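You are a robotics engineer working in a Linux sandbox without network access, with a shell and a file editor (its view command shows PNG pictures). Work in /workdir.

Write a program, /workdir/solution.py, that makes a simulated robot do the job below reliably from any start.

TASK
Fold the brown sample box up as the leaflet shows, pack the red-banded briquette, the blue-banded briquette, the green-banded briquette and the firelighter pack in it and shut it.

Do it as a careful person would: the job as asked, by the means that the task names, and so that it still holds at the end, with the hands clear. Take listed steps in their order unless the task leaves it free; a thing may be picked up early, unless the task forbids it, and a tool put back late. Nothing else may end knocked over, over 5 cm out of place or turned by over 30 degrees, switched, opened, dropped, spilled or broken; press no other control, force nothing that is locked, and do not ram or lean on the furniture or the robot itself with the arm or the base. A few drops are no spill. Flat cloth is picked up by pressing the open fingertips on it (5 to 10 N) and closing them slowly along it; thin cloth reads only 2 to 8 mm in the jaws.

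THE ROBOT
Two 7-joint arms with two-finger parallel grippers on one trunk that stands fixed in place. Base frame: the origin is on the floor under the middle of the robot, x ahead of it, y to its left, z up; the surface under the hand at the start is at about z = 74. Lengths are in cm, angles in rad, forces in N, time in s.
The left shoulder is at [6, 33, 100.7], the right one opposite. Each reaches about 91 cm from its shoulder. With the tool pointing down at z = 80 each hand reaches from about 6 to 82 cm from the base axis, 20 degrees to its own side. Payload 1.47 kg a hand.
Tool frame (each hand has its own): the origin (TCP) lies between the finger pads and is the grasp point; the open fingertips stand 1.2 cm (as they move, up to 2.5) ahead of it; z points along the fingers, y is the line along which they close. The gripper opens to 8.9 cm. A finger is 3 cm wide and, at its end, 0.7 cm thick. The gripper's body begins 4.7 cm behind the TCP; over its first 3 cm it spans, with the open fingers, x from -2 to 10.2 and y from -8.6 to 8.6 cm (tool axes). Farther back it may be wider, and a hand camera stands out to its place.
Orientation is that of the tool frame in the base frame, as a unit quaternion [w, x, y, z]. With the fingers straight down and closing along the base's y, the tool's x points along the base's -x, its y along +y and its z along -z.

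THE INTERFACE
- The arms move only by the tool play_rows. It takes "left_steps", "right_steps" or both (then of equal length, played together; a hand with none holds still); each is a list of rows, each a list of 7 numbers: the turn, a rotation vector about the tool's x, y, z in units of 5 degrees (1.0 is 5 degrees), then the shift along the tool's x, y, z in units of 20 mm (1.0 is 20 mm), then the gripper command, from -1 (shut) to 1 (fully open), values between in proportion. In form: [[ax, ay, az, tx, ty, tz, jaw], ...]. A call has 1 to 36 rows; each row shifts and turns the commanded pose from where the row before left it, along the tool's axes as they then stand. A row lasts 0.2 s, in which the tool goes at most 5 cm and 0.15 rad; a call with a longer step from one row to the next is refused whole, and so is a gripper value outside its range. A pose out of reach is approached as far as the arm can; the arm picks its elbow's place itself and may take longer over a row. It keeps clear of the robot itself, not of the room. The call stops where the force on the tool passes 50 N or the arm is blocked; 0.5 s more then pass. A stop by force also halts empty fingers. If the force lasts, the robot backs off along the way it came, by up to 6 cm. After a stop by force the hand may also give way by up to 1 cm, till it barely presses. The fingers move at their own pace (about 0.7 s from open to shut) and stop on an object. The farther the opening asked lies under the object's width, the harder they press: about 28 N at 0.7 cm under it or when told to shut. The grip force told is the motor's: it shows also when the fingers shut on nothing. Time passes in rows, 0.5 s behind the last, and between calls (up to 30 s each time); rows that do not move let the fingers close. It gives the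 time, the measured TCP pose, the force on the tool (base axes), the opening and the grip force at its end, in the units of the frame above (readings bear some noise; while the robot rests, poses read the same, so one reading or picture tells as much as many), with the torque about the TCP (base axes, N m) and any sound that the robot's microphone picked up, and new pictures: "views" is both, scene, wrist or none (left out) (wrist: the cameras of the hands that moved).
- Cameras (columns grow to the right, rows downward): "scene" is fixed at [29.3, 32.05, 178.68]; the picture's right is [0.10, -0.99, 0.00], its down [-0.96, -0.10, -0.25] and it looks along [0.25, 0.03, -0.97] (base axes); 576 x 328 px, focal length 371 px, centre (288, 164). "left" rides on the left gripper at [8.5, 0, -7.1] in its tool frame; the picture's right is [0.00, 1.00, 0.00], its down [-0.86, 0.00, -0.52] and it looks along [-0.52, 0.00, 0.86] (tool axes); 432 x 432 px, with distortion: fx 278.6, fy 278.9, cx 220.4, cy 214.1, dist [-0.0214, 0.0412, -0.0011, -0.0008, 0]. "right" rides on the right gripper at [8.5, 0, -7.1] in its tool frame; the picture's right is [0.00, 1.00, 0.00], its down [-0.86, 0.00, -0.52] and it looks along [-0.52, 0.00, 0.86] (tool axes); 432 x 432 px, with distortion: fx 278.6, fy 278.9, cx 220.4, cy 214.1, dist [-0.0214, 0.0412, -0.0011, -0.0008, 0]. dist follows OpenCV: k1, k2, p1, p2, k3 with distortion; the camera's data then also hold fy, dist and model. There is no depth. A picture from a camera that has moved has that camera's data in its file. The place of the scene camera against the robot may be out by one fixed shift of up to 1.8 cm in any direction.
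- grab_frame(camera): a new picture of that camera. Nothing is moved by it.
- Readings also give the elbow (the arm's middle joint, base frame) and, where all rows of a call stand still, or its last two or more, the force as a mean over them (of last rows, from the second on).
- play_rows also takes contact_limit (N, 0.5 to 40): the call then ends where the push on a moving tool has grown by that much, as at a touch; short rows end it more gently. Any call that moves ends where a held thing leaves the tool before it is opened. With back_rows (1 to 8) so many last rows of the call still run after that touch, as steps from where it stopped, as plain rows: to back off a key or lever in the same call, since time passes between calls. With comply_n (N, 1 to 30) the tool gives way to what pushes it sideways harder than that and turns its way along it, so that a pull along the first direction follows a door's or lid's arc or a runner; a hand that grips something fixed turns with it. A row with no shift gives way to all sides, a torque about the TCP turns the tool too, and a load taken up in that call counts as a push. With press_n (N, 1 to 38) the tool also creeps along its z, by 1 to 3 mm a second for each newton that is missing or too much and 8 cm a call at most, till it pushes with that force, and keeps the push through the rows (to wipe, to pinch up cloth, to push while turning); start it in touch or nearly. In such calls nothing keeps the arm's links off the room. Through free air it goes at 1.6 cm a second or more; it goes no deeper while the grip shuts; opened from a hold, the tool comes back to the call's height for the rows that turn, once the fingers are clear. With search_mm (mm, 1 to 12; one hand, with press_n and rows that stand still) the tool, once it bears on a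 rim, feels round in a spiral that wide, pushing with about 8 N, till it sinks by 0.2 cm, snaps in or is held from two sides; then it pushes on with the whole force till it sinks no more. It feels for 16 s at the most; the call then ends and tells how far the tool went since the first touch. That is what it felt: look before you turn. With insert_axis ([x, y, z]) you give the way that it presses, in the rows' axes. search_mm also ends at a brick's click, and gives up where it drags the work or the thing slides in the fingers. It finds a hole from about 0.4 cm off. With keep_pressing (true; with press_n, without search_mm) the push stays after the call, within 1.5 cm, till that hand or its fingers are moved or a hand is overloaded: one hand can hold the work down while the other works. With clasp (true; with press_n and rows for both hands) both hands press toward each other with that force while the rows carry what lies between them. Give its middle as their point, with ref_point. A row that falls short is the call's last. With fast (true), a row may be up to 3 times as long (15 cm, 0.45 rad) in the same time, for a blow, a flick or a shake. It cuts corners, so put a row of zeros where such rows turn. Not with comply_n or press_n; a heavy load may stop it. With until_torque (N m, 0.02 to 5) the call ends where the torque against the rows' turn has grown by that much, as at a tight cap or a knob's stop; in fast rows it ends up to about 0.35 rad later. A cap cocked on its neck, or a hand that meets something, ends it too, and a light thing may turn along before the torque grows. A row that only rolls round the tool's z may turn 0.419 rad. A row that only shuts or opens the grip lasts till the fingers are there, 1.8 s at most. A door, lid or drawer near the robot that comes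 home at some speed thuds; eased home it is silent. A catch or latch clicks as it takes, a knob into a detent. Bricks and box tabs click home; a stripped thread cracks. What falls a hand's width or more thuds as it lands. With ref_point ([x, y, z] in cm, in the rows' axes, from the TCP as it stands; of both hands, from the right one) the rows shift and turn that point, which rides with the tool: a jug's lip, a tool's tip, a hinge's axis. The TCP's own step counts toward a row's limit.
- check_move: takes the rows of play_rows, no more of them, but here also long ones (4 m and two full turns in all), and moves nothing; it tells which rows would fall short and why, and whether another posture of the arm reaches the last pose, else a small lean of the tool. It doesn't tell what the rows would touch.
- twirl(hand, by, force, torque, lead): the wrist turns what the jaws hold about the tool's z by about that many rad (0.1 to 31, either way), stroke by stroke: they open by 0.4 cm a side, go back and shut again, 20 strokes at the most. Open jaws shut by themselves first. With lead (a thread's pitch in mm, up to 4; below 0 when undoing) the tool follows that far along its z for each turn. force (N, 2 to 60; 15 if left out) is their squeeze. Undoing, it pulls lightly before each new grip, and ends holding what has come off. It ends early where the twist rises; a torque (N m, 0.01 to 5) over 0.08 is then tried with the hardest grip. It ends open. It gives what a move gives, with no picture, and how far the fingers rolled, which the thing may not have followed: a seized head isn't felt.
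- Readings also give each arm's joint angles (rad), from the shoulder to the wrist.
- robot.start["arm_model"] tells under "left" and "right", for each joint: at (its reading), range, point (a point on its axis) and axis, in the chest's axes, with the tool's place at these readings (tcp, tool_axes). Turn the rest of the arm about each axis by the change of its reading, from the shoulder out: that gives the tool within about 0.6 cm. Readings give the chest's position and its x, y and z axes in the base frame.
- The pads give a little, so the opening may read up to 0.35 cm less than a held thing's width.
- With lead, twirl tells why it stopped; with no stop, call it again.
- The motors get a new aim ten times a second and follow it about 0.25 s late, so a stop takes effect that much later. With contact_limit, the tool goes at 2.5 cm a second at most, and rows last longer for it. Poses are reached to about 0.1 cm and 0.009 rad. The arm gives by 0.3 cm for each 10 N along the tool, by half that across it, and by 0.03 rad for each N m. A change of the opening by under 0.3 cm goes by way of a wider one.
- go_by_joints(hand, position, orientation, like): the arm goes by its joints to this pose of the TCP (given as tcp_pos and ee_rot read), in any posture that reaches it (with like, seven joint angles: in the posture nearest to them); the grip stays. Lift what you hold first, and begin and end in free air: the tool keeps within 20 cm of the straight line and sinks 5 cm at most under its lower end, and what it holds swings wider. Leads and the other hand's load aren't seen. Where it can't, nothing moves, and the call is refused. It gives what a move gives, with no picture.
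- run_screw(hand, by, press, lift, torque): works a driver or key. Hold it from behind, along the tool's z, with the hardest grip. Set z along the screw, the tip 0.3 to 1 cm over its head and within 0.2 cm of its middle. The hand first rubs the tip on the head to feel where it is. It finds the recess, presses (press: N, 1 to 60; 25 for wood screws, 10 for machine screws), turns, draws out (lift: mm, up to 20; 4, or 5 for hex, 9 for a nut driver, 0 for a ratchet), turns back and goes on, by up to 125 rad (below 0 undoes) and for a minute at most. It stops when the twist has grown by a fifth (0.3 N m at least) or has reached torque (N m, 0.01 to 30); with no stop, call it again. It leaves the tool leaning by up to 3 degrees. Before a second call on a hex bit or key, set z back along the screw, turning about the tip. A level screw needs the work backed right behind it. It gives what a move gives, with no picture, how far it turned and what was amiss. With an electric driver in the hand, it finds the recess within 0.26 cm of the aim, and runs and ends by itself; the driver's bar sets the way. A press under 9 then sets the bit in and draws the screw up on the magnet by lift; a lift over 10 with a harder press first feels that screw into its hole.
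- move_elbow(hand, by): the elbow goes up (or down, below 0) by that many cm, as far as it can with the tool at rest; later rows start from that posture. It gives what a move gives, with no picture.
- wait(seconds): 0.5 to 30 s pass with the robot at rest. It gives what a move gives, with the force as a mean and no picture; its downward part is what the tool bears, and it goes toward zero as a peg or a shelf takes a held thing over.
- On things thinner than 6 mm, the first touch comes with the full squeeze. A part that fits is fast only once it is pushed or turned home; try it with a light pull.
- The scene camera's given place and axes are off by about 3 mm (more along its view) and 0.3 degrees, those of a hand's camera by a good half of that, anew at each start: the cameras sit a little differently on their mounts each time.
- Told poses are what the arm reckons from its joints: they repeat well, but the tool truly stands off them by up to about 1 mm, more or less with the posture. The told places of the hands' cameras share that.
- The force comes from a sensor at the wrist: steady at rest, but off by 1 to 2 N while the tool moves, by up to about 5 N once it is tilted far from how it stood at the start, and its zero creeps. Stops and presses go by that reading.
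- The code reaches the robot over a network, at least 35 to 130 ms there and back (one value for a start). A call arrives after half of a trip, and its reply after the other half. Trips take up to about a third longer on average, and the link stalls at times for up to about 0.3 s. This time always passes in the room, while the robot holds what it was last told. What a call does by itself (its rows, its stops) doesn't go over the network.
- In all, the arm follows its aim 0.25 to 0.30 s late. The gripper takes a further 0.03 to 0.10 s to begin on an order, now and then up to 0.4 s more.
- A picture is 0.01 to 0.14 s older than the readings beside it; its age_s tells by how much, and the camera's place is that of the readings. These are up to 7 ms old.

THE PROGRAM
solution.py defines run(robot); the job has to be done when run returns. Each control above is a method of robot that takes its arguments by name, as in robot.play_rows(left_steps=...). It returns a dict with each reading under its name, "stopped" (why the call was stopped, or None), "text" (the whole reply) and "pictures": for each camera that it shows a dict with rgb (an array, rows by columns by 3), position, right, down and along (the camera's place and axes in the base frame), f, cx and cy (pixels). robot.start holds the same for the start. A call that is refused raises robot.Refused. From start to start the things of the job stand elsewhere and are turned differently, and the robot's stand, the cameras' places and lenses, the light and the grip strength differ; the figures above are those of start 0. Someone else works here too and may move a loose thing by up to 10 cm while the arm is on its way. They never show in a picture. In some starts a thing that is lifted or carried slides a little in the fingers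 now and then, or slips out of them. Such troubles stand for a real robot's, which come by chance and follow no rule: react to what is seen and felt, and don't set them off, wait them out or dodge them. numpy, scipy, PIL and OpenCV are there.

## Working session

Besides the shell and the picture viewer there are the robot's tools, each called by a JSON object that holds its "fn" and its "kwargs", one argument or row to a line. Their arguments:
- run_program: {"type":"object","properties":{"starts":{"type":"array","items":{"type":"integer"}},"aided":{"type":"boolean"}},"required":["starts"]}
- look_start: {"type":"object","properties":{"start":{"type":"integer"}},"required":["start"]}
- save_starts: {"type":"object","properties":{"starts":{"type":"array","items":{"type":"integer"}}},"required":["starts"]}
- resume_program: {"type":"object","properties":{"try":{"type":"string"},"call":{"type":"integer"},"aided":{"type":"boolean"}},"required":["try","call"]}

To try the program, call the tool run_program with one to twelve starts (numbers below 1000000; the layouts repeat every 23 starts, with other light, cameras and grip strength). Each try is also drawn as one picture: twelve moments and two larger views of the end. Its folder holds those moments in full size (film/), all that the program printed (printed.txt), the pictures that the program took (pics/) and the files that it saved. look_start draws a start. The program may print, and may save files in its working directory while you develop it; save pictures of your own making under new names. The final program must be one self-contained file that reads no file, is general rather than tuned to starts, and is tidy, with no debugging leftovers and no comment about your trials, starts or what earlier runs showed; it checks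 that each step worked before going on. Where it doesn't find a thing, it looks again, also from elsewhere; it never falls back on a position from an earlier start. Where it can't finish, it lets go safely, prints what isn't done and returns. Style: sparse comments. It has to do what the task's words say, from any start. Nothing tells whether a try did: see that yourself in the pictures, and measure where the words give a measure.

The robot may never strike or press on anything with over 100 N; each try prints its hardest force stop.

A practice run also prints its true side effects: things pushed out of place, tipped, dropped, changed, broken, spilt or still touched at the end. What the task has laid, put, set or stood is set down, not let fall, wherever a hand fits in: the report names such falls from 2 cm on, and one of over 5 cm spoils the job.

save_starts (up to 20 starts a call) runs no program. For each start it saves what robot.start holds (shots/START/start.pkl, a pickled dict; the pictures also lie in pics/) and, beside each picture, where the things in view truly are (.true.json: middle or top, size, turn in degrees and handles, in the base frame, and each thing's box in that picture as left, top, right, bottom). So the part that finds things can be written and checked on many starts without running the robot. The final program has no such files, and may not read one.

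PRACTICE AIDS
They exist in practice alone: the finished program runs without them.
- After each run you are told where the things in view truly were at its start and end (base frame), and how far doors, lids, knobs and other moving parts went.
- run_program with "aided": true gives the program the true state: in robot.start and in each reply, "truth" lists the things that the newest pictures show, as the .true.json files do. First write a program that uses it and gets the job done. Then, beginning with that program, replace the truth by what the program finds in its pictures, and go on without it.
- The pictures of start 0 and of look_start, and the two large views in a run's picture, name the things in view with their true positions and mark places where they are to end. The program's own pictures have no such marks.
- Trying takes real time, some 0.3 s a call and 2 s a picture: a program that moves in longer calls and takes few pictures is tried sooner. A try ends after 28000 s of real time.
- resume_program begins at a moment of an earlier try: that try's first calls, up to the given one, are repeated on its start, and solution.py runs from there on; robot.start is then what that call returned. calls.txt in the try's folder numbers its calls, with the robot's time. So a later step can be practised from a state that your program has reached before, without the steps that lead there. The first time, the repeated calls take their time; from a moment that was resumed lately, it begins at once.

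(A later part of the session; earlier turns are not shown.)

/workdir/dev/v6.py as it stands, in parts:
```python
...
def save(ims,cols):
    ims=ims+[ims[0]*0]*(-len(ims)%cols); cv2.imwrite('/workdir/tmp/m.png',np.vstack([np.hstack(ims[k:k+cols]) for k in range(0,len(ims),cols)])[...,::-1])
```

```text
truly, at the end (base frame, cm): brown sample box middle [49.4, 8.7, 74.1], turned 92.0 degrees; red-banded briquette middle [49.5, 1.5, 76.1], turned 2.0 degrees; brown sample box inside top [49.2, 8.7, 74.3], turned 92.0 degrees; blue-banded briquette middle [49.4, 6.0, 76.1], turned 2.0 degrees; green-banded briquette middle [49.2, 9.5, 76.1], turned -178.0 degrees; firelighter pack middle [49.2, 14.0, 75.6], turned 2.0 degrees; folded green t-shirt middle [60.7, -27.0, 77.1], turned -89.0 degrees; brown sample box left lid wing middle [49.3, -1.0, 77.2], turned to 90.4 degrees (shut 90.0, open 0.0); brown sample box left side middle [49.7, -1.5, 76.6], turned to 89.6 degrees (shut 90.0, open 0.0); folded green t-shirt middle [61.0, -26.5, 75.0], turned -91.0 degrees; brown sample box left back ear middle [42.5, 1.1, 76.6], turned to 90.4 degrees (shut 90.0, open 0.0); brown sample box right lid wing middle [48.7, 18.3, 77.2], turned to 90.9 degrees (shut 90.0, open 0.0); brown sample box right side middle [49.1, 18.8, 76.6], turned to 89.6 degrees (shut 90.0, open 0.0); brown sample box right back ear middle [42.1, 15.9, 76.6], turned to 90.4 degrees (shut 90.0, open 0.0); brown sample box lid middle [48.7, 8.7, 79.1], turned to 92.2 degrees (shut 90.0, open 0.0); brown sample box back wall middle [41.9, 8.5, 76.6], turned to 87.5 degrees (shut 90.0, open 0.0)
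truly, parts that move: brown sample box right front ear turns from 90 (shut) to 0 (open) degrees: -0 at the start, -78.4 to 146.4 on the way, 89.6 at the end; brown sample box right side turns from 90 (shut) to 0 (open) degrees: 0 at the start, 0 to 161 on the way, 89.6 at the end; brown sample box front wall turns from 90 (shut) to 0 (open) degrees: -0 at the start, -0.3 to 90.6 on the way, 89.4 at the end; brown sample box wall top turns from 90 (shut) to 0 (open) degrees: -0 at the start, -0 to 97 on the way, 85.4 at the end; brown sample box inner wall turns from 90 (shut) to 0 (open) degrees: -0 at the start, -0 to 109.6 on the way, 93.8 at the end; brown sample box left front ear turns from 90 (shut) to 0 (open) degrees: -0 at the start, -78.9 to 145 on the way, 89.6 at the end; brown sample box right back ear turns from 90 (shut) to 0 (open) degrees: 0 at the start, -78.3 to 169.9 on the way, 90.4 at the end; brown sample box back wall turns from 90 (shut) to 0 (open) degrees: -0 at the start, -0.1 to 87.5 on the way, 87.5 at the end

start 1006: the program ran to its end; ended at 947 s after 523 calls; force stops 0; side effects: none; picture: runs/056_start1006/film.png
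truly, at the start (base frame, cm): brown sample box middle [52.0, 18.3, 74.1], turned -107.0 degrees; red-banded briquette middle [41.3, 37.4, 75.7], turned 11.0 degrees; brown sample box inside top [52.2, 18.2, 74.3], turned -107.0 degrees; blue-banded briquette middle [48.3, 51.9, 75.7], turned -177.0 degrees; green-banded briquette middle [53.2, 37.5, 75.7], turned 18.0 degrees; firelighter pack middle [65.7, 43.3, 75.3], turned 174.0 degrees; brown sample box left front ear middle [46.1, 33.2, 74.1], turned to -0.0 degrees (shut 90.0, open 0.0); brown sample box right side middle [48.4, 6.2, 74.1], turned to 0.0 degrees (shut 90.0, open 0.0); brown sample box right front ear middle [38.8, 9.1, 74.1], turned to -0.0 degrees (shut 90.0, open 0.0); brown sample box right back ear middle [57.8, 3.4, 74.1], turned to 0.0 degrees (shut 90.0, open 0.0); brown sample box left side middle [55.6, 30.4, 74.1], turned to 0.0 degrees (shut 90.0, open 0.0); brown sample box inner wall middle [37.3, 22.7, 74.1], turned to -0.0 degrees (shut 90.0, open 0.0); brown sample box front wall middle [42.6, 21.1, 74.1], turned to -0.0 degrees (shut 90.0, open 0.0); brown sample box wall top middle [39.9, 21.9, 74.1], turned to -0.0 degrees (shut 90.0, open 0.0); brown sample box back wall middle [61.5, 15.5, 74.1], turned to -0.0 degrees (shut 90.0, open 0.0); brown sample box right lid wing middle [67.4, 1.6, 74.1], turned to 0.0 degrees (shut 90.0, open 0.0)
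truly, at the end (base frame, cm): brown sample box middle [49.6, 13.9, 74.1], turned 90.0 degrees; red-banded briquette middle [49.3, 7.4, 76.1], turned 0.0 degrees; brown sample box inside top [49.4, 13.9, 74.3], turned 90.0 degrees; blue-banded briquette middle [49.3, 11.3, 76.1], turned 180.0 degrees; green-banded briquette middle [49.5, 14.9, 76.0], turned 0.0 degrees; firelighter pack middle [49.7, 20.2, 75.6], turned 179.0 degrees; folded green t-shirt middle [60.7, -22.0, 77.1], turned -89.0 degrees; brown sample box left lid wing middle [49.2, 4.2, 77.3], turned to 91.6 degrees (shut 90.0, open 0.0); brown sample box left side middle [49.6, 3.7, 76.6], turned to 89.6 degrees (shut 90.0, open 0.0); brown sample box left back ear middle [42.5, 6.5, 76.6], turned to 90.2 degrees (shut 90.0, open 0.0); folded green t-shirt middle [61.0, -21.5, 75.0], turned -91.0 degrees; brown sample box right lid wing middle [49.2, 23.6, 77.3], turned to 90.9 degrees (shut 90.0, open 0.0); brown sample box right side middle [49.6, 24.1, 76.6], turned to 89.6 degrees (shut 90.0, open 0.0); brown sample box right back ear middle [42.5, 21.3, 76.6], turned to 90.2 degrees (shut 90.0, open 0.0); brown sample box lid middle [48.8, 13.9, 79.2], turned to 91.6 degrees (shut 90.0, open 0.0); brown sample box back wall middle [42.0, 13.9, 76.6], turned to 87.4 degrees (shut 90.0, open 0.0)
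truly, parts that move: brown sample box left front ear turns from 90 (shut) to 0 (open) degrees: -0 at the start, -78.9 to 148 on the way, 89.6 at the end; brown sample box right side turns from 90 (shut) to 0 (open) degrees: 0 at the start, 0 to 161 on the way, 89.6 at the end; brown sample box right front ear turns from 90 (shut) to 0 (open) degrees: -0 at the start, -78.4 to 144 on the way, 89.6 at the end; brown sample box right back ear turns from 90 (shut) to 0 (open) degrees: 0 at the start, -78.4 to 171.2 on the way, 90.2 at the end; brown sample box left side turns from 90 (shut) to 0 (open) degrees: 0 at the start, 0 to 161.3 on the way, 89.6 at the end; brown sample box inner wall turns from 90 (shut) to 0 (open) degrees: -0 at the start, -0 to 109.8 on the way, 94.4 at the end; brown sample box front wall turns from 90 (shut) to 0 (open) degrees: -0 at the start, -0.2 to 90.6 on the way, 89.4 at the end; brown sample box wall top turns from 90 (shut) to 0 (open) degrees: -0 at the start, -0 to 97.6 on the way, 84.7 at the end

start 1007: the program ran to its end; ended at 1073 s after 577 calls; force stops 0; side effects: none; picture: runs/056_start1007/film.png
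truly, at the start (base frame, cm): brown sample box middle [58.1, 6.5, 74.1], turned -56.0 degrees; red-banded briquette middle [54.5, 48.5, 75.7], turned -57.0 degrees; brown sample box inside top [58.3, 6.6, 74.3], turned -56.0 degrees; blue-banded briquette middle [54.4, 33.1, 75.7], turned -180.0 degrees; green-banded briquette middle [42.8, 40.2, 75.7], turned -9.0 degrees; firelighter pack middle [65.6, 37.9, 75.3], turned -67.0 degrees; brown sample box inner wall middle [45.3, -2.0, 74.1], turned to 0.0 degrees (shut 90.0, open 0.0); brown sample box wall top middle [47.6, -0.5, 74.1], turned to -0.0 degrees (shut 90.0, open 0.0); brown sample box front wall middle [49.9, 1.0, 74.1], turned to -0.0 degrees (shut 90.0, open 0.0); brown sample box left front ear middle [42.8, 11.4, 74.1], turned to -0.0 degrees (shut 90.0, open 0.0); brown sample box right front ear middle [56.8, -9.6, 74.1], turned to -0.0 degrees (shut 90.0, open 0.0); brown sample box left side middle [51.1, 17.0, 74.1], turned to 0.0 degrees (shut 90.0, open 0.0); brown sample box right side middle [65.1, -4.0, 74.1], turned to 0.0 degrees (shut 90.0, open 0.0); brown sample box back wall middle [66.4, 11.9, 74.1], turned to -0.0 degrees (shut 90.0, open 0.0); folded green t-shirt middle [60.7, -27.0, 77.1], turned -89.0 degrees; brown sample box left back ear middle [59.3, 22.4, 74.1], turned to 0.0 degrees (shut 90.0, open 0.0)
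truly, at the end (base frame, cm): brown sample box middle [49.5, 8.6, 74.1], turned 90.0 degrees; red-banded briquette middle [49.7, 1.7, 76.1], turned 1.0 degrees; brown sample box inside top [49.4, 8.6, 74.3], turned 90.0 degrees; blue-banded briquette middle [49.5, 5.4, 76.1], turned -179.0 degrees; green-banded briquette middle [49.5, 8.9, 76.1], turned 1.0 degrees; firelighter pack middle [49.3, 14.1, 75.6], turned 0.0 degrees; folded green t-shirt middle [60.7, -27.0, 77.1], turned -89.0 degrees; brown sample box left lid wing middle [49.2, -1.1, 77.3], turned to 90.9 degrees (shut 90.0, open 0.0); brown sample box left side middle [49.6, -1.6, 76.6], turned to 89.8 degrees (shut 90.0, open 0.0); brown sample box left back ear middle [42.5, 1.1, 76.6], turned to 90.1 degrees (shut 90.0, open 0.0); folded green t-shirt middle [61.0, -26.5, 75.0], turned -91.0 degrees; brown sample box right lid wing middle [49.1, 18.2, 77.3], turned to 91.2 degrees (shut 90.0, open 0.0); brown sample box right side middle [49.5, 18.7, 76.6], turned to 89.6 degrees (shut 90.0, open 0.0); brown sample box right back ear middle [42.4, 15.9, 76.6], turned to 90.1 degrees (shut 90.0, open 0.0); brown sample box lid middle [48.8, 8.6, 79.1], turned to 91.9 degrees (shut 90.0, open 0.0); brown sample box back wall middle [42.0, 8.5, 76.6], turned to 87.4 degrees (shut 90.0, open 0.0)
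truly, parts that move: brown sample box inner wall turns from 90 (shut) to 0 (open) degrees: 0 at the start, 0 to 109.3 on the way, 93.4 at the end; brown sample box wall top turns from 90 (shut) to 0 (open) degrees: -0 at the start, -0 to 97.3 on the way, 85.8 at the end; brown sample box front wall turns from 90 (shut) to 0 (open) degrees: -0 at the start, -0.2 to 90.6 on the way, 89.4 at the end; brown sample box left front ear turns from 90 (shut) to 0 (open) degrees: -0 at the start, -78.9 to 139.8 on the way, 89.6 at the end; brown sample box right front ear turns from 90 (shut) to 0 (open) degrees: -0 at the start, -78.8 to 148.6 on the way, 89.6 at the end; brown sample box left side turns from 90 (shut) to 0 (open) degrees: 0 at the start, 0 to 161.5 on the way, 89.8 at the end; brown sample box right side turns from 90 (shut) to 0 (open) degrees: 0 at the start, 0 to 161.1 on the way, 89.6 at the end; brown sample box back wall turns from 90 (shut) to 0 (open) degrees: -0 at the start, -0.1 to 87.4 on the way, 87.4 at the end
Trouble: stopped in row 12 (left hand): the force on the tool changed by as much as was asked; the commanded pose now lies on the row's line, as far along as the tool got

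start 1008: the program ran to its end; ended at 999 s after 552 calls; force stops 0; side effects: none; picture: runs/056_start1008/film.png
truly, at the start (base frame, cm): brown sample box middle [53.4, 6.2, 74.1], turned -75.0 degrees; red-banded briquette middle [42.9, 32.7, 75.7], turned 115.0 degrees; brown sample box inside top [53.6, 6.2, 74.3], turned -75.0 degrees; blue-banded briquette middle [59.9, 52.1, 75.7], turned 162.0 degrees; green-banded briquette middle [56.1, 35.0, 75.7], turned 4.0 degrees; firelighter pack middle [57.4, 44.1, 75.3], turned -169.0 degrees; brown sample box front wall middle [43.9, 3.6, 74.1], turned to -0.0 degrees (shut 90.0, open 0.0); brown sample box wall top middle [41.2, 2.8, 74.1], turned to -0.0 degrees (shut 90.0, open 0.0); brown sample box inner wall middle [38.5, 2.1, 74.1], turned to -0.0 degrees (shut 90.0, open 0.0); brown sample box right front ear middle [47.1, -8.6, 74.1], turned to -0.0 degrees (shut 90.0, open 0.0); brown sample box right side middle [56.7, -6.0, 74.1], turned to 0.0 degrees (shut 90.0, open 0.0); brown sample box left front ear middle [40.5, 15.7, 74.1], turned to -0.0 degrees (shut 90.0, open 0.0); brown sample box left side middle [50.1, 18.3, 74.1], turned to 0.0 degrees (shut 90.0, open 0.0); brown sample box back wall middle [62.9, 8.8, 74.1], turned to -0.0 degrees (shut 90.0, open 0.0); brown sample box right back ear middle [66.2, -3.4, 74.1], turned to 0.0 degrees (shut 90.0, open 0.0); brown sample box left back ear middle [59.6, 20.9, 74.1], turned to 0.0 degrees (shut 90.0, open 0.0)
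truly, at the end (base frame, cm): brown sample box middle [49.7, 8.8, 74.1], turned 90.0 degrees; red-banded briquette middle [49.5, 2.3, 76.1], turned -180.0 degrees; brown sample box inside top [49.5, 8.8, 74.3], turned 90.0 degrees; blue-banded briquette middle [49.6, 5.8, 76.1], turned -180.0 degrees; green-banded briquette middle [49.7, 9.3, 76.1], turned 0.0 degrees; firelighter pack middle [49.9, 14.5, 75.6], turned -180.0 degrees; folded green t-shirt middle [60.7, -27.0, 77.1], turned -89.0 degrees; brown sample box left lid wing middle [49.3, -0.9, 77.3], turned to 90.6 degrees (shut 90.0, open 0.0); brown sample box left side middle [49.7, -1.3, 76.6], turned to 89.6 degrees (shut 90.0, open 0.0); brown sample box left back ear middle [42.6, 1.4, 76.6], turned to 89.9 degrees (shut 90.0, open 0.0); folded green t-shirt middle [61.0, -26.5, 75.0], turned -91.0 degrees; brown sample box right lid wing middle [49.2, 18.5, 77.3], turned to 89.7 degrees (shut 90.0, open 0.0); brown sample box right side middle [49.6, 19.0, 76.6], turned to 89.6 degrees (shut 90.0, open 0.0); brown sample box right back ear middle [42.5, 16.2, 76.6], turned to 89.9 degrees (shut 90.0, open 0.0); brown sample box lid middle [48.9, 8.8, 79.2], turned to 91.7 degrees (shut 90.0, open 0.0); brown sample box back wall middle [42.1, 8.8, 76.6], turned to 87.4 degrees (shut 90.0, open 0.0)
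truly, parts that move: brown sample box front wall turns from 90 (shut) to 0 (open) degrees: -0 at the start, -0.4 to 90.6 on the way, 89.4 at the end; brown sample box wall top turns from 90 (shut) to 0 (open) degrees: -0 at the start, -0 to 97.5 on the way, 84.8 at the end; brown sample box inner wall turns from 90 (shut) to 0 (open) degrees: -0 at the start, -0 to 108 on the way, 94.3 at the end; brown sample box right front ear turns from 90 (shut) to 0 (open) degrees: -0 at the start, -78.9 to 142.1 on the way, 89.6 at the end; brown sample box right side turns from 90 (shut) to 0 (open) degrees: 0 at the start, 0 to 161.3 on the way, 89.6 at the end; brown sample box left front ear turns from 90 (shut) to 0 (open) degrees: -0 at the start, -78.8 to 146 on the way, 89.6 at the end; brown sample box left side turns from 90 (shut) to 0 (open) degrees: 0 at the start, 0 to 161.3 on the way, 89.6 at the end; brown sample box back wall turns from 90 (shut) to 0 (open) degrees: -0 at the start, -0 to 87.4 on the way, 87.4 at the end
Trouble: stopped in row 3 (left hand): the held thing left the tool; the commanded pose is now the measured one

start 1009: the program ran to its end; ended at 1000 s after 535 calls; force stops 0; side effects: none; picture: runs/056_start1009/film.png
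truly, at the start (base frame, cm): brown sample box middle [51.4, 11.1, 74.1], turned -108.0 degrees; red-banded briquette middle [50.7, 49.1, 75.7], turned 19.0 degrees; brown sample box inside top [51.6, 11.0, 74.3], turned -108.0 degrees; blue-banded briquette middle [43.0, 35.4, 75.7], turned -83.0 degrees; green-banded briquette middle [52.1, 33.1, 75.7], turned -28.0 degrees; firelighter pack middle [66.9, 48.4, 75.3], turned -114.0 degrees; brown sample box left front ear middle [45.8, 26.2, 74.1], turned to -0.0 degrees (shut 90.0, open 0.0); brown sample box right front ear middle [38.0, 2.2, 74.1], turned to -0.0 degrees (shut 90.0, open 0.0); brown sample box front wall middle [42.0, 14.1, 74.1], turned to -0.0 degrees (shut 90.0, open 0.0); brown sample box wall top middle [39.4, 15.0, 74.1], turned to -0.0 degrees (shut 90.0, open 0.0); brown sample box inner wall middle [36.8, 15.9, 74.1], turned to -0.0 degrees (shut 90.0, open 0.0); brown sample box right side middle [47.5, -0.9, 74.1], turned to 0.0 degrees (shut 90.0, open 0.0); brown sample box left side middle [55.3, 23.1, 74.1], turned to 0.0 degrees (shut 90.0, open 0.0); brown sample box right back ear middle [56.8, -4.0, 74.1], turned to 0.0 degrees (shut 90.0, open 0.0); brown sample box back wall middle [60.8, 8.0, 74.1], turned to -0.0 degrees (shut 90.0, open 0.0); brown sample box left back ear middle [64.7, 20.0, 74.1], turned to 0.0 degrees (shut 90.0, open 0.0)
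truly, at the end (base frame, cm): brown sample box middle [49.7, 8.5, 74.1], turned 91.0 degrees; red-banded briquette middle [50.1, 1.8, 76.0], turned 1.0 degrees; brown sample box inside top [49.6, 8.5, 74.3], turned 91.0 degrees; blue-banded briquette middle [49.6, 5.3, 76.0], turned 1.0 degrees; green-banded briquette middle [49.8, 8.8, 76.0], turned 1.0 degrees; firelighter pack middle [49.5, 14.4, 75.6], turned -179.0 degrees; folded green t-shirt middle [60.7, -27.0, 77.1], turned -89.0 degrees; brown sample box left lid wing middle [49.5, -1.2, 77.3], turned to 90.0 degrees (shut 90.0, open 0.0); brown sample box left side middle [49.9, -1.7, 76.6], turned to 89.6 degrees (shut 90.0, open 0.0); brown sample box left back ear middle [42.8, 0.9, 76.6], turned to 90.8 degrees (shut 90.0, open 0.0); folded green t-shirt middle [61.0, -26.6, 75.0], turned -91.0 degrees; brown sample box right lid wing middle [49.2, 18.1, 77.3], turned to 90.9 degrees (shut 90.0, open 0.0); brown sample box right side middle [49.6, 18.6, 76.6], turned to 89.6 degrees (shut 90.0, open 0.0); brown sample box right back ear middle [42.6, 15.8, 76.6], turned to 90.8 degrees (shut 90.0, open 0.0); brown sample box lid middle [49.0, 8.5, 79.2], turned to 91.6 degrees (shut 90.0, open 0.0); brown sample box back wall middle [42.2, 8.3, 76.6], turned to 87.5 degrees (shut 90.0, open 0.0)
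truly, parts that move: brown sample box left front ear turns from 90 (shut) to 0 (open) degrees: -0 at the start, -78.9 to 145.1 on the way, 89.6 at the end; brown sample box right front ear turns from 90 (shut) to 0 (open) degrees: -0 at the start, -78.8 to 143.8 on the way, 89.6 at the end; brown sample box front wall turns from 90 (shut) to 0 (open) degrees: -0 at the start, -0.2 to 90.6 on the way, 89.4 at the end; brown sample box wall top turns from 90 (shut) to 0 (open) degrees: -0 at the start, -0 to 97.5 on the way, 85.1 at the end; brown sample box inner wall turns from 90 (shut) to 0 (open) degrees: -0 at the start, -0 to 109.8 on the way, 94.1 at the end; brown sample box right side turns from 90 (shut) to 0 (open) degrees: 0 at the start, 0 to 161.1 on the way, 89.6 at the end; brown sample box left side turns from 90 (shut) to 0 (open) degrees: 0 at the start, 0 to 161.3 on the way, 89.6 at the end; brown sample box right back ear turns from 90 (shut) to 0 (open) degrees: 0 at the start, -78.7 to 169.1 on the way, 90.8 at the end

start 1010: the program ran to its end; ended at 1003 s after 559 calls; force stops 0; side effects: none; picture: runs/056_start1010/film.png
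truly, at the start (base frame, cm): brown sample box middle [52.7, 6.5, 74.1], turned -59.0 degrees; red-banded briquette middle [55.1, 32.8, 75.7], turned 43.0 degrees; brown sample box inside top [52.8, 6.6, 74.3], turned -59.0 degrees; blue-banded briquette middle [44.8, 40.4, 75.7], turned -90.0 degrees; green-banded briquette middle [37.4, 31.2, 75.7], turned 71.0 degrees; firelighter pack middle [61.6, 41.2, 75.3], turned -174.0 degrees; brown sample box front wall middle [44.2, 1.4, 74.1], turned to -0.0 degrees (shut 90.0, open 0.0); brown sample box wall top middle [41.8, 0.0, 74.1], turned to -0.0 degrees (shut 90.0, open 0.0); brown sample box inner wall middle [39.5, -1.5, 74.1], turned to -0.0 degrees (shut 90.0, open 0.0); brown sample box left front ear middle [37.6, 12.1, 74.1], turned to -0.0 degrees (shut 90.0, open 0.0); brown sample box right front ear middle [50.6, -9.5, 74.1], turned to -0.0 degrees (shut 90.0, open 0.0); brown sample box left side middle [46.2, 17.3, 74.1], turned to 0.0 degrees (shut 90.0, open 0.0); brown sample box right side middle [59.2, -4.3, 74.1], turned to 0.0 degrees (shut 90.0, open 0.0); brown sample box back wall middle [61.1, 11.6, 74.1], turned to -0.0 degrees (shut 90.0, open 0.0); brown sample box left back ear middle [54.6, 22.3, 74.1], turned to 0.0 degrees (shut 90.0, open 0.0); brown sample box right back ear middle [67.6, 0.8, 74.1], turned to 0.0 degrees (shut 90.0, open 0.0)
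truly, at the end (base frame, cm): brown sample box middle [49.4, 8.5, 74.1], turned 91.0 degrees; red-banded briquette middle [49.8, 1.9, 76.1], turned 2.0 degrees; brown sample box inside top [49.2, 8.5, 74.3], turned 91.0 degrees; blue-banded briquette middle [49.1, 5.5, 76.1], turned -179.0 degrees; green-banded briquette middle [49.1, 9.1, 76.1], turned 1.0 degrees; firelighter pack middle [49.4, 14.5, 75.6], turned -179.0 degrees; folded green t-shirt middle [60.7, -27.0, 77.1], turned -89.0 degrees; brown sample box left lid wing middle [49.1, -1.2, 77.3], turned to 89.5 degrees (shut 90.0, open 0.0); brown sample box left side middle [49.5, -1.6, 76.6], turned to 89.6 degrees (shut 90.0, open 0.0); brown sample box left back ear middle [42.4, 1.0, 76.6], turned to 90.0 degrees (shut 90.0, open 0.0); folded green t-shirt middle [61.0, -26.5, 75.0], turned -91.0 degrees; brown sample box right lid wing middle [48.8, 18.2, 77.3], turned to 90.9 degrees (shut 90.0, open 0.0); brown sample box right side middle [49.2, 18.7, 76.6], turned to 89.6 degrees (shut 90.0, open 0.0); brown sample box right back ear middle [42.2, 15.9, 76.6], turned to 90.0 degrees (shut 90.0, open 0.0); brown sample box lid middle [48.7, 8.5, 79.1], turned to 91.8 degrees (shut 90.0, open 0.0); brown sample box back wall middle [41.8, 8.4, 76.6], turned to 87.4 degrees (shut 90.0, open 0.0)
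truly, parts that move: brown sample box front wall turns from 90 (shut) to 0 (open) degrees: -0 at the start, -0.3 to 90.6 on the way, 89.4 at the end; brown sample box wall top turns from 90 (shut) to 0 (open) degrees: -0 at the start, -0 to 97.6 on the way, 86.1 at the end; brown sample box inner wall turns from 90 (shut) to 0 (open) degrees: -0 at the start, -0 to 109.4 on the way, 93 at the end; brown sample box left front ear turns from 90 (shut) to 0 (open) degrees: -0 at the start, -78.9 to 142.1 on the way, 89.6 at the end; brown sample box right front ear turns from 90 (shut) to 0 (open) degrees: -0 at the start, -78.5 to 147.1 on the way, 89.6 at the end; brown sample box left side turns from 90 (shut) to 0 (open) degrees: 0 at the start, 0 to 161.5 on the way, 89.6 at the end; brown sample box right side turns from 90 (shut) to 0 (open) degrees: 0 at the start, 0 to 161 on the way, 89.6 at the end; brown sample box back wall turns from 90 (shut) to 0 (open) degrees: -0 at the start, -0.1 to 87.4 on the way, 87.4 at the end

start 1011: the program ran to its end; ended at 946 s after 522 calls; force stops 0; side effects: none; picture: runs/056_start1011/film.png
truly, at the start (base frame, cm): brown sample box middle [52.7, 20.4, 74.1], turned -100.0 degrees; red-banded briquette middle [44.2, 49.6, 75.7], turned -73.0 degrees; brown sample box inside top [52.9, 20.3, 74.3], turned -100.0 degrees; blue-banded briquette middle [54.1, 54.0, 75.7], turned -64.0 degrees; green-banded briquette middle [57.1, 41.9, 75.7], turned -2.0 degrees; firelighter pack middle [67.5, 42.1, 75.3], turned 82.0 degrees; brown sample box right front ear middle [40.7, 9.7, 74.1], turned to -0.0 degrees (shut 90.0, open 0.0); brown sample box right side middle [50.5, 7.9,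 74.1], turned to 0.0 degrees (shut 90.0, open 0.0); brown sample box front wall middle [43.0, 22.1, 74.1], turned to -0.0 degrees (shut 90.0, open 0.0); brown sample box wall top middle [40.3, 22.6, 74.1], turned to -0.0 degrees (shut 90.0, open 0.0); brown sample box left front ear middle [45.1, 34.5, 74.1], turned to -0.0 degrees (shut 90.0, open 0.0); brown sample box inner wall middle [37.6, 23.0, 74.1], turned to -0.0 degrees (shut 90.0, open 0.0); brown sample box right back ear middle [60.2, 6.3, 74.1], turned to 0.0 degrees (shut 90.0, open 0.0); brown sample box left side middle [54.9, 32.8, 74.1], turned to 0.0 degrees (shut 90.0, open 0.0); folded green t-shirt middle [60.7, -17.0, 77.1], turned -89.0 degrees; brown sample box back wall middle [62.5, 18.7, 74.1], turned to -0.0 degrees (shut 90.0, open 0.0)
truly, at the end (base frame, cm): brown sample box middle [49.4, 18.7, 74.1], turned 90.0 degrees; red-banded briquette middle [49.5, 11.7, 76.1], turned -179.0 degrees; brown sample box inside top [49.2, 18.7, 74.3], turned 90.0 degrees; blue-banded briquette middle [49.4, 15.4, 76.0], turned 1.0 degrees; green-banded briquette middle [49.3, 18.8, 76.0], turned 1.0 degrees; firelighter pack middle [49.2, 24.9, 75.6], turned 1.0 degrees; folded green t-shirt middle [60.7, -17.0, 77.1], turned -89.0 degrees; brown sample box left lid wing middle [49.1, 9.0, 77.3], turned to 89.5 degrees (shut 90.0, open 0.0); brown sample box left side middle [49.5, 8.5, 76.6], turned to 89.6 degrees (shut 90.0, open 0.0); brown sample box left back ear middle [42.4, 11.2, 76.6], turned to 90.3 degrees (shut 90.0, open 0.0); folded green t-shirt middle [61.0, -16.5, 75.0], turned -91.0 degrees; brown sample box right lid wing middle [48.9, 28.3, 77.3], turned to 91.2 degrees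 (shut 90.0, open 0.0); brown sample box right side middle [49.3, 28.8, 76.6], turned to 89.6 degrees (shut 90.0, open 0.0); brown sample box right back ear middle [42.3, 26.0, 76.6], turned to 90.4 degrees (shut 90.0, open 0.0); brown sample box lid middle [48.7, 18.7, 79.1], turned to 91.9 degrees (shut 90.0, open 0.0); brown sample box back wall middle [41.9, 18.6, 76.6], turned to 87.5 degrees (shut 90.0, open 0.0)
truly, parts that move: brown sample box right front ear turns from 90 (shut) to 0 (open) degrees: -0 at the start, -77.7 to 147 on the way, 89.6 at the end; brown sample box right side turns from 90 (shut) to 0 (open) degrees: 0 at the start, 0 to 160.8 on the way, 89.6 at the end; brown sample box front wall turns from 90 (shut) to 0 (open) degrees: -0 at the start, -0.2 to 90.6 on the way, 89.4 at the end; brown sample box wall top turns from 90 (shut) to 0 (open) degrees: -0 at the start, -0 to 97.3 on the way, 85.2 at the end; brown sample box left front ear turns from 90 (shut) to 0 (open) degrees: -0 at the start, -78.9 to 146.2 on the way, 89.6 at the end; brown sample box inner wall turns from 90 (shut) to 0 (open) degrees: -0 at the start, -0 to 108.4 on the way, 93.9 at the end; brown sample box right back ear turns from 90 (shut) to 0 (open) degrees: 0 at the start, -77.6 to 168.8 on the way, 90.4 at the end; brown sample box left side turns from 90 (shut) to 0 (open) degrees: 0 at the start, 0 to 161.4 on the way, 89.6 at the end
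```

View /workdir/runs/056_start1005/film.png

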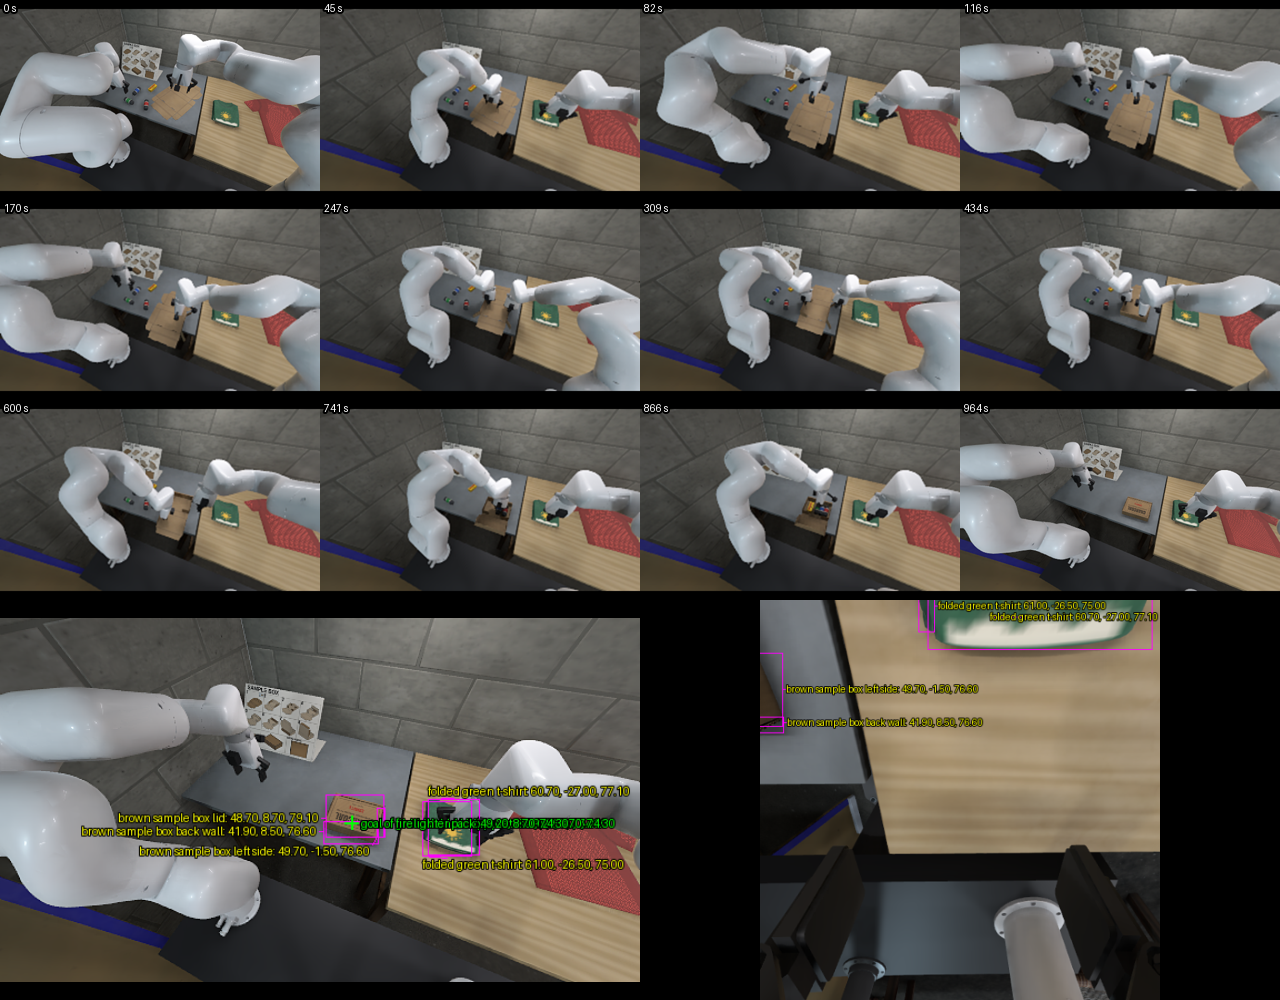

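```bash
cd /workdir; ls runs/056_start1005 runs/056_start1005/film; ls runs/056_start1005/pics | tail -4; ls runs/056_start1005/pics | wc -l
```

```text
runs/056_start1005:
calls.txt
film
film.png
pics
printed.txt
solution.py

runs/056_start1005/film:
00_0s.png
01_45s.png
02_82s.png
03_116s.png
04_170s.png
05_247s.png
06_309s.png
07_434s.png
08_600s.png
09_741s.png
10_866s.png
11_964s.png
549_left.json
549_left.png
572_right.json
572_right.png
122
```

```bash
cd /workdir && cat > dev/ends.py <<'P'
import sys,glob
from PIL import Image, ImageDraw
ds=sorted(glob.glob(f'runs/{sys.argv[1]}*'))
W=Image.new('RGB',(4*360,((len(ds)+3)//4)*360))
for i,d in enumerate(ds):
    f=sorted(glob.glob(d+'/pics/*_right.png'),key=lambda f:int(f.split('/')[-1].split('_')[0]))[-1]
    im=Image.open(f).convert('RGB').resize((360,360),Image.LANCZOS); ImageDraw.Draw(im).text((4,4),d[5:],fill='yellow'); W.paste(im,(i%4*360,i//4*360))
W.save('tmp/ends.png')
P
python3 dev/ends.py 056
```

```text
(no output)
```

View /workdir/tmp/ends.png

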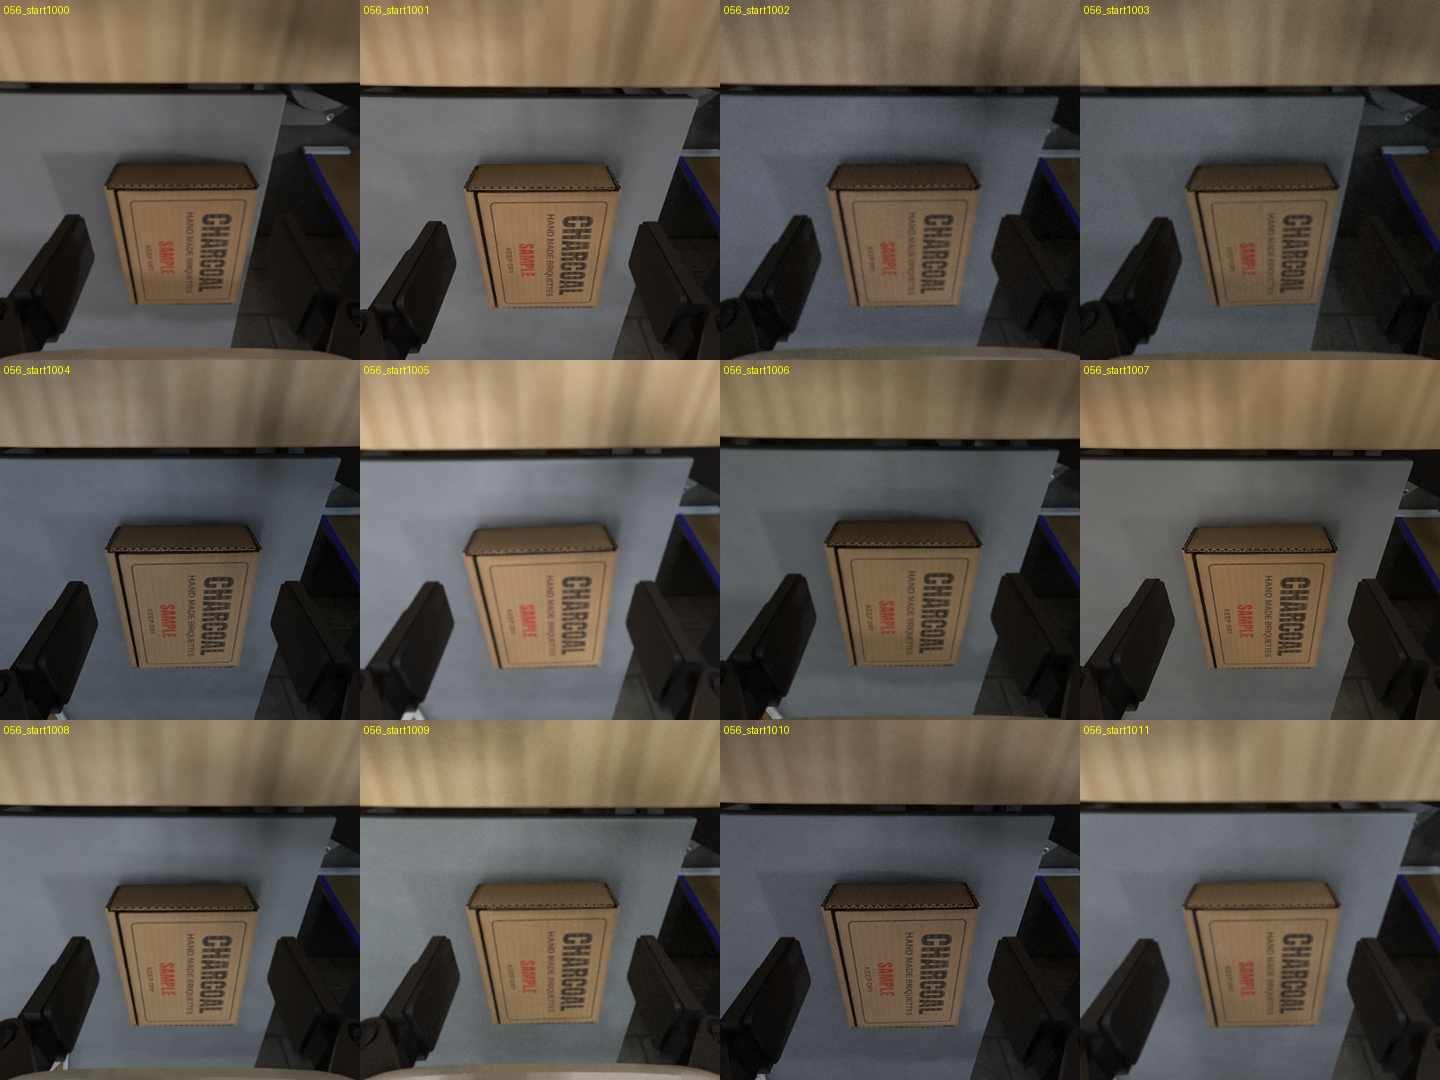

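```bash
cd /workdir && for s in 1002 1004 1007 1008; do echo "## $s"; grep -vE '^[0-9]+ [0-9.]+ s (wait|grab_frame|play_rows|go_by_joints)$' runs/056_start$s/calls.txt | cut -c1-130 | head -40; done; ls runs/056_start1004/pics | sed 's/\..*//' | uniq | tr '\n' ' '; head -c 600 runs/056_start1004/pics/$(ls runs/056_start1004/pics | grep json | tail -1)
```

```text
## 1002
## 1004
## 1007
## 1008
000_left 000_right 000_scene 002_left 004_right 012_left 031_left 052_left 069_left 084_left 100_left 115_left 129_left 134_left 137_left 141_left 147_right 150_right 154_right 167_right 180_right 195_left 207_left 214_right 226_left 243_left 247_right 257_left 268_left 271_left 282_left 290_left 300_right 311_right 314_right 325_right 328_right 347_right 358_right 367_right 370_right 383_left 392_left 399_left 411_right 422_right 436_left 446_left 459_right 469_right 472_right 484_right 490_left 503_right 514_right 522_left 538_left 542_left 558_left 569_left 582_left 593_left 597_left 613_left 624_left 630_left 648_left 651_left 676_right {"position": [49.81, -14.17, 97.95], "right": [-1.0, 0.0, -0.0022], "down": [-0.001, 0.8534, 0.5212], "along": [0.0018, 0.5212, -0.8534], "f": 278.6, "cx": 220.4, "cy": 214.1, "fy": 278.9, "dist": [-0.0214, 0.0412, -0.0011, -0.0008, 0], "model": "radial", "age_s": 0.044}
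```

{"fn": "run_program", "kwargs": {
  "starts": [1012,1013,1014,1015,1016,1017,1018,1019,1020,1021,1022]
}}

```text
start 1012: the program ran to its end; ended at 938 s after 521 calls; force stops 0; side effects: none; picture: runs/057_start1012/film.png
truly, at the start (base frame, cm): brown sample box middle [54.4, 17.7, 74.1], turned -95.0 degrees; red-banded briquette middle [46.5, 36.4, 75.7], turned -24.0 degrees; brown sample box inside top [54.5, 17.6, 74.3], turned -95.0 degrees; blue-banded briquette middle [53.5, 46.6, 75.7], turned -35.0 degrees; green-banded briquette middle [66.3, 36.1, 75.7], turned -9.0 degrees; firelighter pack middle [70.2, 46.2, 75.3], turned -40.0 degrees; brown sample box right front ear middle [43.3, 6.0, 74.1], turned to -0.0 degrees (shut 90.0, open 0.0); brown sample box right side middle [53.2, 5.1, 74.1], turned to 0.0 degrees (shut 90.0, open 0.0); brown sample box left front ear middle [45.5, 31.1, 74.1], turned to -0.0 degrees (shut 90.0, open 0.0); brown sample box right back ear middle [63.0, 4.2, 74.1], turned to 0.0 degrees (shut 90.0, open 0.0); brown sample box front wall middle [44.5, 18.5, 74.1], turned to -0.0 degrees (shut 90.0, open 0.0); brown sample box wall top middle [41.7, 18.8, 74.1], turned to -0.0 degrees (shut 90.0, open 0.0); brown sample box inner wall middle [39.0, 19.0, 74.1], turned to -0.0 degrees (shut 90.0, open 0.0); brown sample box left side middle [55.5, 30.2, 74.1], turned to 0.0 degrees (shut 90.0, open 0.0); brown sample box back wall middle [64.2, 16.8, 74.1], turned to -0.0 degrees (shut 90.0, open 0.0); folded green t-shirt middle [65.7, -21.9, 77.1], turned -89.0 degrees
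truly, at the end (base frame, cm): brown sample box middle [50.0, 13.8, 74.1], turned 91.0 degrees; red-banded briquette middle [50.0, 6.8, 76.1], turned 1.0 degrees; brown sample box inside top [49.8, 13.8, 74.3], turned 91.0 degrees; blue-banded briquette middle [49.8, 10.3, 76.1], turned 1.0 degrees; green-banded briquette middle [50.0, 14.5, 76.1], turned 0.0 degrees; firelighter pack middle [49.9, 19.7, 75.6], turned 0.0 degrees; brown sample box left lid wing middle [49.7, 4.1, 77.3], turned to 89.9 degrees (shut 90.0, open 0.0); brown sample box left side middle [50.1, 3.6, 76.6], turned to 89.6 degrees (shut 90.0, open 0.0); folded green t-shirt middle [65.7, -21.9, 77.1], turned -89.0 degrees; brown sample box left back ear middle [43.0, 6.3, 76.6], turned to 89.4 degrees (shut 90.0, open 0.0); folded green t-shirt middle [66.0, -21.5, 75.0], turned -91.0 degrees; brown sample box right lid wing middle [49.5, 23.5, 77.3], turned to 89.8 degrees (shut 90.0, open 0.0); brown sample box right side middle [49.9, 23.9, 76.6], turned to 89.6 degrees (shut 90.0, open 0.0); brown sample box lid middle [49.3, 13.8, 79.2], turned to 91.7 degrees (shut 90.0, open 0.0); brown sample box right back ear middle [42.8, 21.1, 76.6], turned to 89.4 degrees (shut 90.0, open 0.0); brown sample box back wall middle [42.5, 13.7, 76.6], turned to 87.3 degrees (shut 90.0, open 0.0)
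truly, parts that move: brown sample box right front ear turns from 90 (shut) to 0 (open) degrees: -0 at the start, -78.3 to 148.2 on the way, 89.6 at the end; brown sample box right side turns from 90 (shut) to 0 (open) degrees: 0 at the start, 0 to 161 on the way, 89.6 at the end; brown sample box left front ear turns from 90 (shut) to 0 (open) degrees: -0 at the start, -78.9 to 147 on the way, 89.6 at the end; brown sample box right back ear turns from 90 (shut) to 0 (open) degrees: 0 at the start, -78.3 to 168 on the way, 89.4 at the end; brown sample box front wall turns from 90 (shut) to 0 (open) degrees: -0 at the start, -0.3 to 90.6 on the way, 89.4 at the end; brown sample box wall top turns from 90 (shut) to 0 (open) degrees: -0 at the start, -0 to 97.6 on the way, 85.5 at the end; brown sample box inner wall turns from 90 (shut) to 0 (open) degrees: -0 at the start, -0 to 109.6 on the way, 93.6 at the end; brown sample box left side turns from 90 (shut) to 0 (open) degrees: 0 at the start, 0 to 161.4 on the way, 89.6 at the end

start 1013: the program ran to its end; ended at 921 s after 507 calls; force stops 0; side effects: none; picture: runs/057_start1013/film.png
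truly, at the start (base frame, cm): brown sample box middle [43.4, 14.3, 74.1], turned -88.0 degrees; red-banded briquette middle [45.7, 33.5, 75.7], turned -168.0 degrees; brown sample box inside top [43.6, 14.3, 74.3], turned -88.0 degrees; blue-banded briquette middle [41.9, 40.3, 75.7], turned 3.0 degrees; green-banded briquette middle [55.8, 43.3, 75.7], turned -123.0 degrees; firelighter pack middle [69.2, 38.3, 75.3], turned -142.0 degrees; brown sample box right side middle [44.0, 1.7, 74.1], turned to 0.0 degrees (shut 90.0, open 0.0); brown sample box right back ear middle [53.8, 2.1, 74.1], turned to 0.0 degrees (shut 90.0, open 0.0); brown sample box back wall middle [53.3, 14.7, 74.1], turned to -0.0 degrees (shut 90.0, open 0.0); brown sample box right front ear middle [34.0, 1.3, 74.1], turned to -0.0 degrees (shut 90.0, open 0.0); brown sample box front wall middle [33.6, 13.9, 74.1], turned to -0.0 degrees (shut 90.0, open 0.0); brown sample box wall top middle [30.8, 13.8, 74.1], turned to -0.0 degrees (shut 90.0, open 0.0); brown sample box right lid wing middle [63.4, 3.6, 74.1], turned to 0.0 degrees (shut 90.0, open 0.0); brown sample box lid middle [62.6, 15.1, 74.1], turned to -0.0 degrees (shut 90.0, open 0.0); brown sample box inner wall middle [28.0, 13.7, 74.1], turned to -0.0 degrees (shut 90.0, open 0.0); brown sample box left side middle [42.9, 26.9, 74.1], turned to 0.0 degrees (shut 90.0, open 0.0)
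truly, at the end (base frame, cm): brown sample box middle [50.0, 8.8, 74.1], turned 91.0 degrees; red-banded briquette middle [50.0, 2.1, 76.1], turned -179.0 degrees; brown sample box inside top [49.9, 8.8, 74.3], turned 91.0 degrees; blue-banded briquette middle [50.0, 5.7, 76.1], turned 1.0 degrees; green-banded briquette middle [49.9, 9.8, 76.1], turned -179.0 degrees; firelighter pack middle [50.0, 15.1, 75.6], turned -179.0 degrees; folded green t-shirt middle [60.7, -27.0, 77.1], turned -89.0 degrees; brown sample box left lid wing middle [49.8, -0.9, 77.3], turned to 90.4 degrees (shut 90.0, open 0.0); brown sample box left side middle [50.2, -1.4, 76.6], turned to 89.6 degrees (shut 90.0, open 0.0); brown sample box left back ear middle [43.1, 1.3, 76.6], turned to 89.9 degrees (shut 90.0, open 0.0); folded green t-shirt middle [61.0, -26.5, 75.0], turned -91.0 degrees; brown sample box right lid wing middle [49.5, 18.5, 77.3], turned to 90.1 degrees (shut 90.0, open 0.0); brown sample box right side middle [49.9, 19.0, 76.6], turned to 89.6 degrees (shut 90.0, open 0.0); brown sample box right back ear middle [42.8, 16.1, 76.6], turned to 89.9 degrees (shut 90.0, open 0.0); brown sample box lid middle [49.3, 8.8, 79.1], turned to 91.9 degrees (shut 90.0, open 0.0); brown sample box back wall middle [42.5, 8.7, 76.6], turned to 87.4 degrees (shut 90.0, open 0.0)
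truly, parts that move: brown sample box right side turns from 90 (shut) to 0 (open) degrees: 0 at the start, 0 to 161.4 on the way, 89.6 at the end; brown sample box right back ear turns from 90 (shut) to 0 (open) degrees: 0 at the start, -78.8 to 167.1 on the way, 89.9 at the end; brown sample box back wall turns from 90 (shut) to 0 (open) degrees: -0 at the start, -0.1 to 87.4 on the way, 87.4 at the end; brown sample box right front ear turns from 90 (shut) to 0 (open) degrees: -0 at the start, -78.9 to 143.8 on the way, 89.6 at the end; brown sample box front wall turns from 90 (shut) to 0 (open) degrees: -0 at the start, -0.4 to 90.6 on the way, 89.4 at the end; brown sample box wall top turns from 90 (shut) to 0 (open) degrees: -0 at the start, -0 to 97.5 on the way, 85.3 at the end; brown sample box right lid wing turns from 90 (shut) to 0 (open) degrees: 0 at the start, 0 to 166.5 on the way, 90.1 at the end; brown sample box lid turns from 90 (shut) to 0 (open) degrees: -0 at the start, -2.2 to 92.2 on the way, 91.9 at the end

start 1014: the program ran to its end; ended at 958 s after 513 calls; force stops 0; side effects: none; picture: runs/057_start1014/film.png
truly, at the start (base frame, cm): brown sample box middle [52.2, 15.7, 74.1], turned -70.0 degrees; red-banded briquette middle [39.8, 41.2, 75.7], turned -179.0 degrees; brown sample box inside top [52.4, 15.8, 74.3], turned -70.0 degrees; blue-banded briquette middle [51.2, 45.8, 75.7], turned -114.0 degrees; green-banded briquette middle [55.3, 37.3, 75.7], turned -2.0 degrees; firelighter pack middle [69.2, 44.4, 75.3], turned 160.0 degrees; brown sample box left front ear middle [38.5, 24.1, 74.1], turned to -0.0 degrees (shut 90.0, open 0.0); brown sample box inner wall middle [37.7, 10.4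, 74.1], turned to -0.0 degrees (shut 90.0, open 0.0); brown sample box left side middle [47.9, 27.6, 74.1], turned to 0.0 degrees (shut 90.0, open 0.0); brown sample box wall top middle [40.3, 11.4, 74.1], turned to -0.0 degrees (shut 90.0, open 0.0); brown sample box front wall middle [42.9, 12.3, 74.1], turned to -0.0 degrees (shut 90.0, open 0.0); brown sample box right front ear middle [47.1, 0.5, 74.1], turned to -0.0 degrees (shut 90.0, open 0.0); brown sample box left back ear middle [57.1, 30.9, 74.1], turned to 0.0 degrees (shut 90.0, open 0.0); brown sample box right side middle [56.5, 3.9, 74.1], turned to 0.0 degrees (shut 90.0, open 0.0); brown sample box back wall middle [61.5, 19.1, 74.1], turned to -0.0 degrees (shut 90.0, open 0.0); brown sample box right back ear middle [65.8, 7.3, 74.1], turned to 0.0 degrees (shut 90.0, open 0.0)
truly, at the end (base frame, cm): brown sample box middle [49.8, 13.6, 74.1], turned 91.0 degrees; red-banded briquette middle [49.9, 6.8, 76.1], turned -179.0 degrees; brown sample box inside top [49.6, 13.6, 74.3], turned 91.0 degrees; blue-banded briquette middle [49.7, 10.3, 76.0], turned -179.0 degrees; green-banded briquette middle [49.8, 14.6, 76.1], turned 1.0 degrees; firelighter pack middle [49.8, 19.8, 75.6], turned -179.0 degrees; folded green t-shirt middle [60.7, -22.0, 77.1], turned -89.0 degrees; brown sample box left lid wing middle [49.5, 3.9, 77.3], turned to 90.0 degrees (shut 90.0, open 0.0); brown sample box left side middle [49.9, 3.4, 76.6], turned to 89.6 degrees (shut 90.0, open 0.0); brown sample box left back ear middle [42.8, 6.1, 76.6], turned to 89.8 degrees (shut 90.0, open 0.0); folded green t-shirt middle [61.0, -21.6, 75.0], turned -91.0 degrees; brown sample box right lid wing middle [49.3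, 23.3, 77.3], turned to 90.7 degrees (shut 90.0, open 0.0); brown sample box right side middle [49.6, 23.8, 76.6], turned to 89.6 degrees (shut 90.0, open 0.0); brown sample box right back ear middle [42.6, 20.9, 76.6], turned to 89.7 degrees (shut 90.0, open 0.0); brown sample box lid middle [49.0, 13.6, 79.2], turned to 91.7 degrees (shut 90.0, open 0.0); brown sample box back wall middle [42.2, 13.5, 76.6], turned to 87.4 degrees (shut 90.0, open 0.0)
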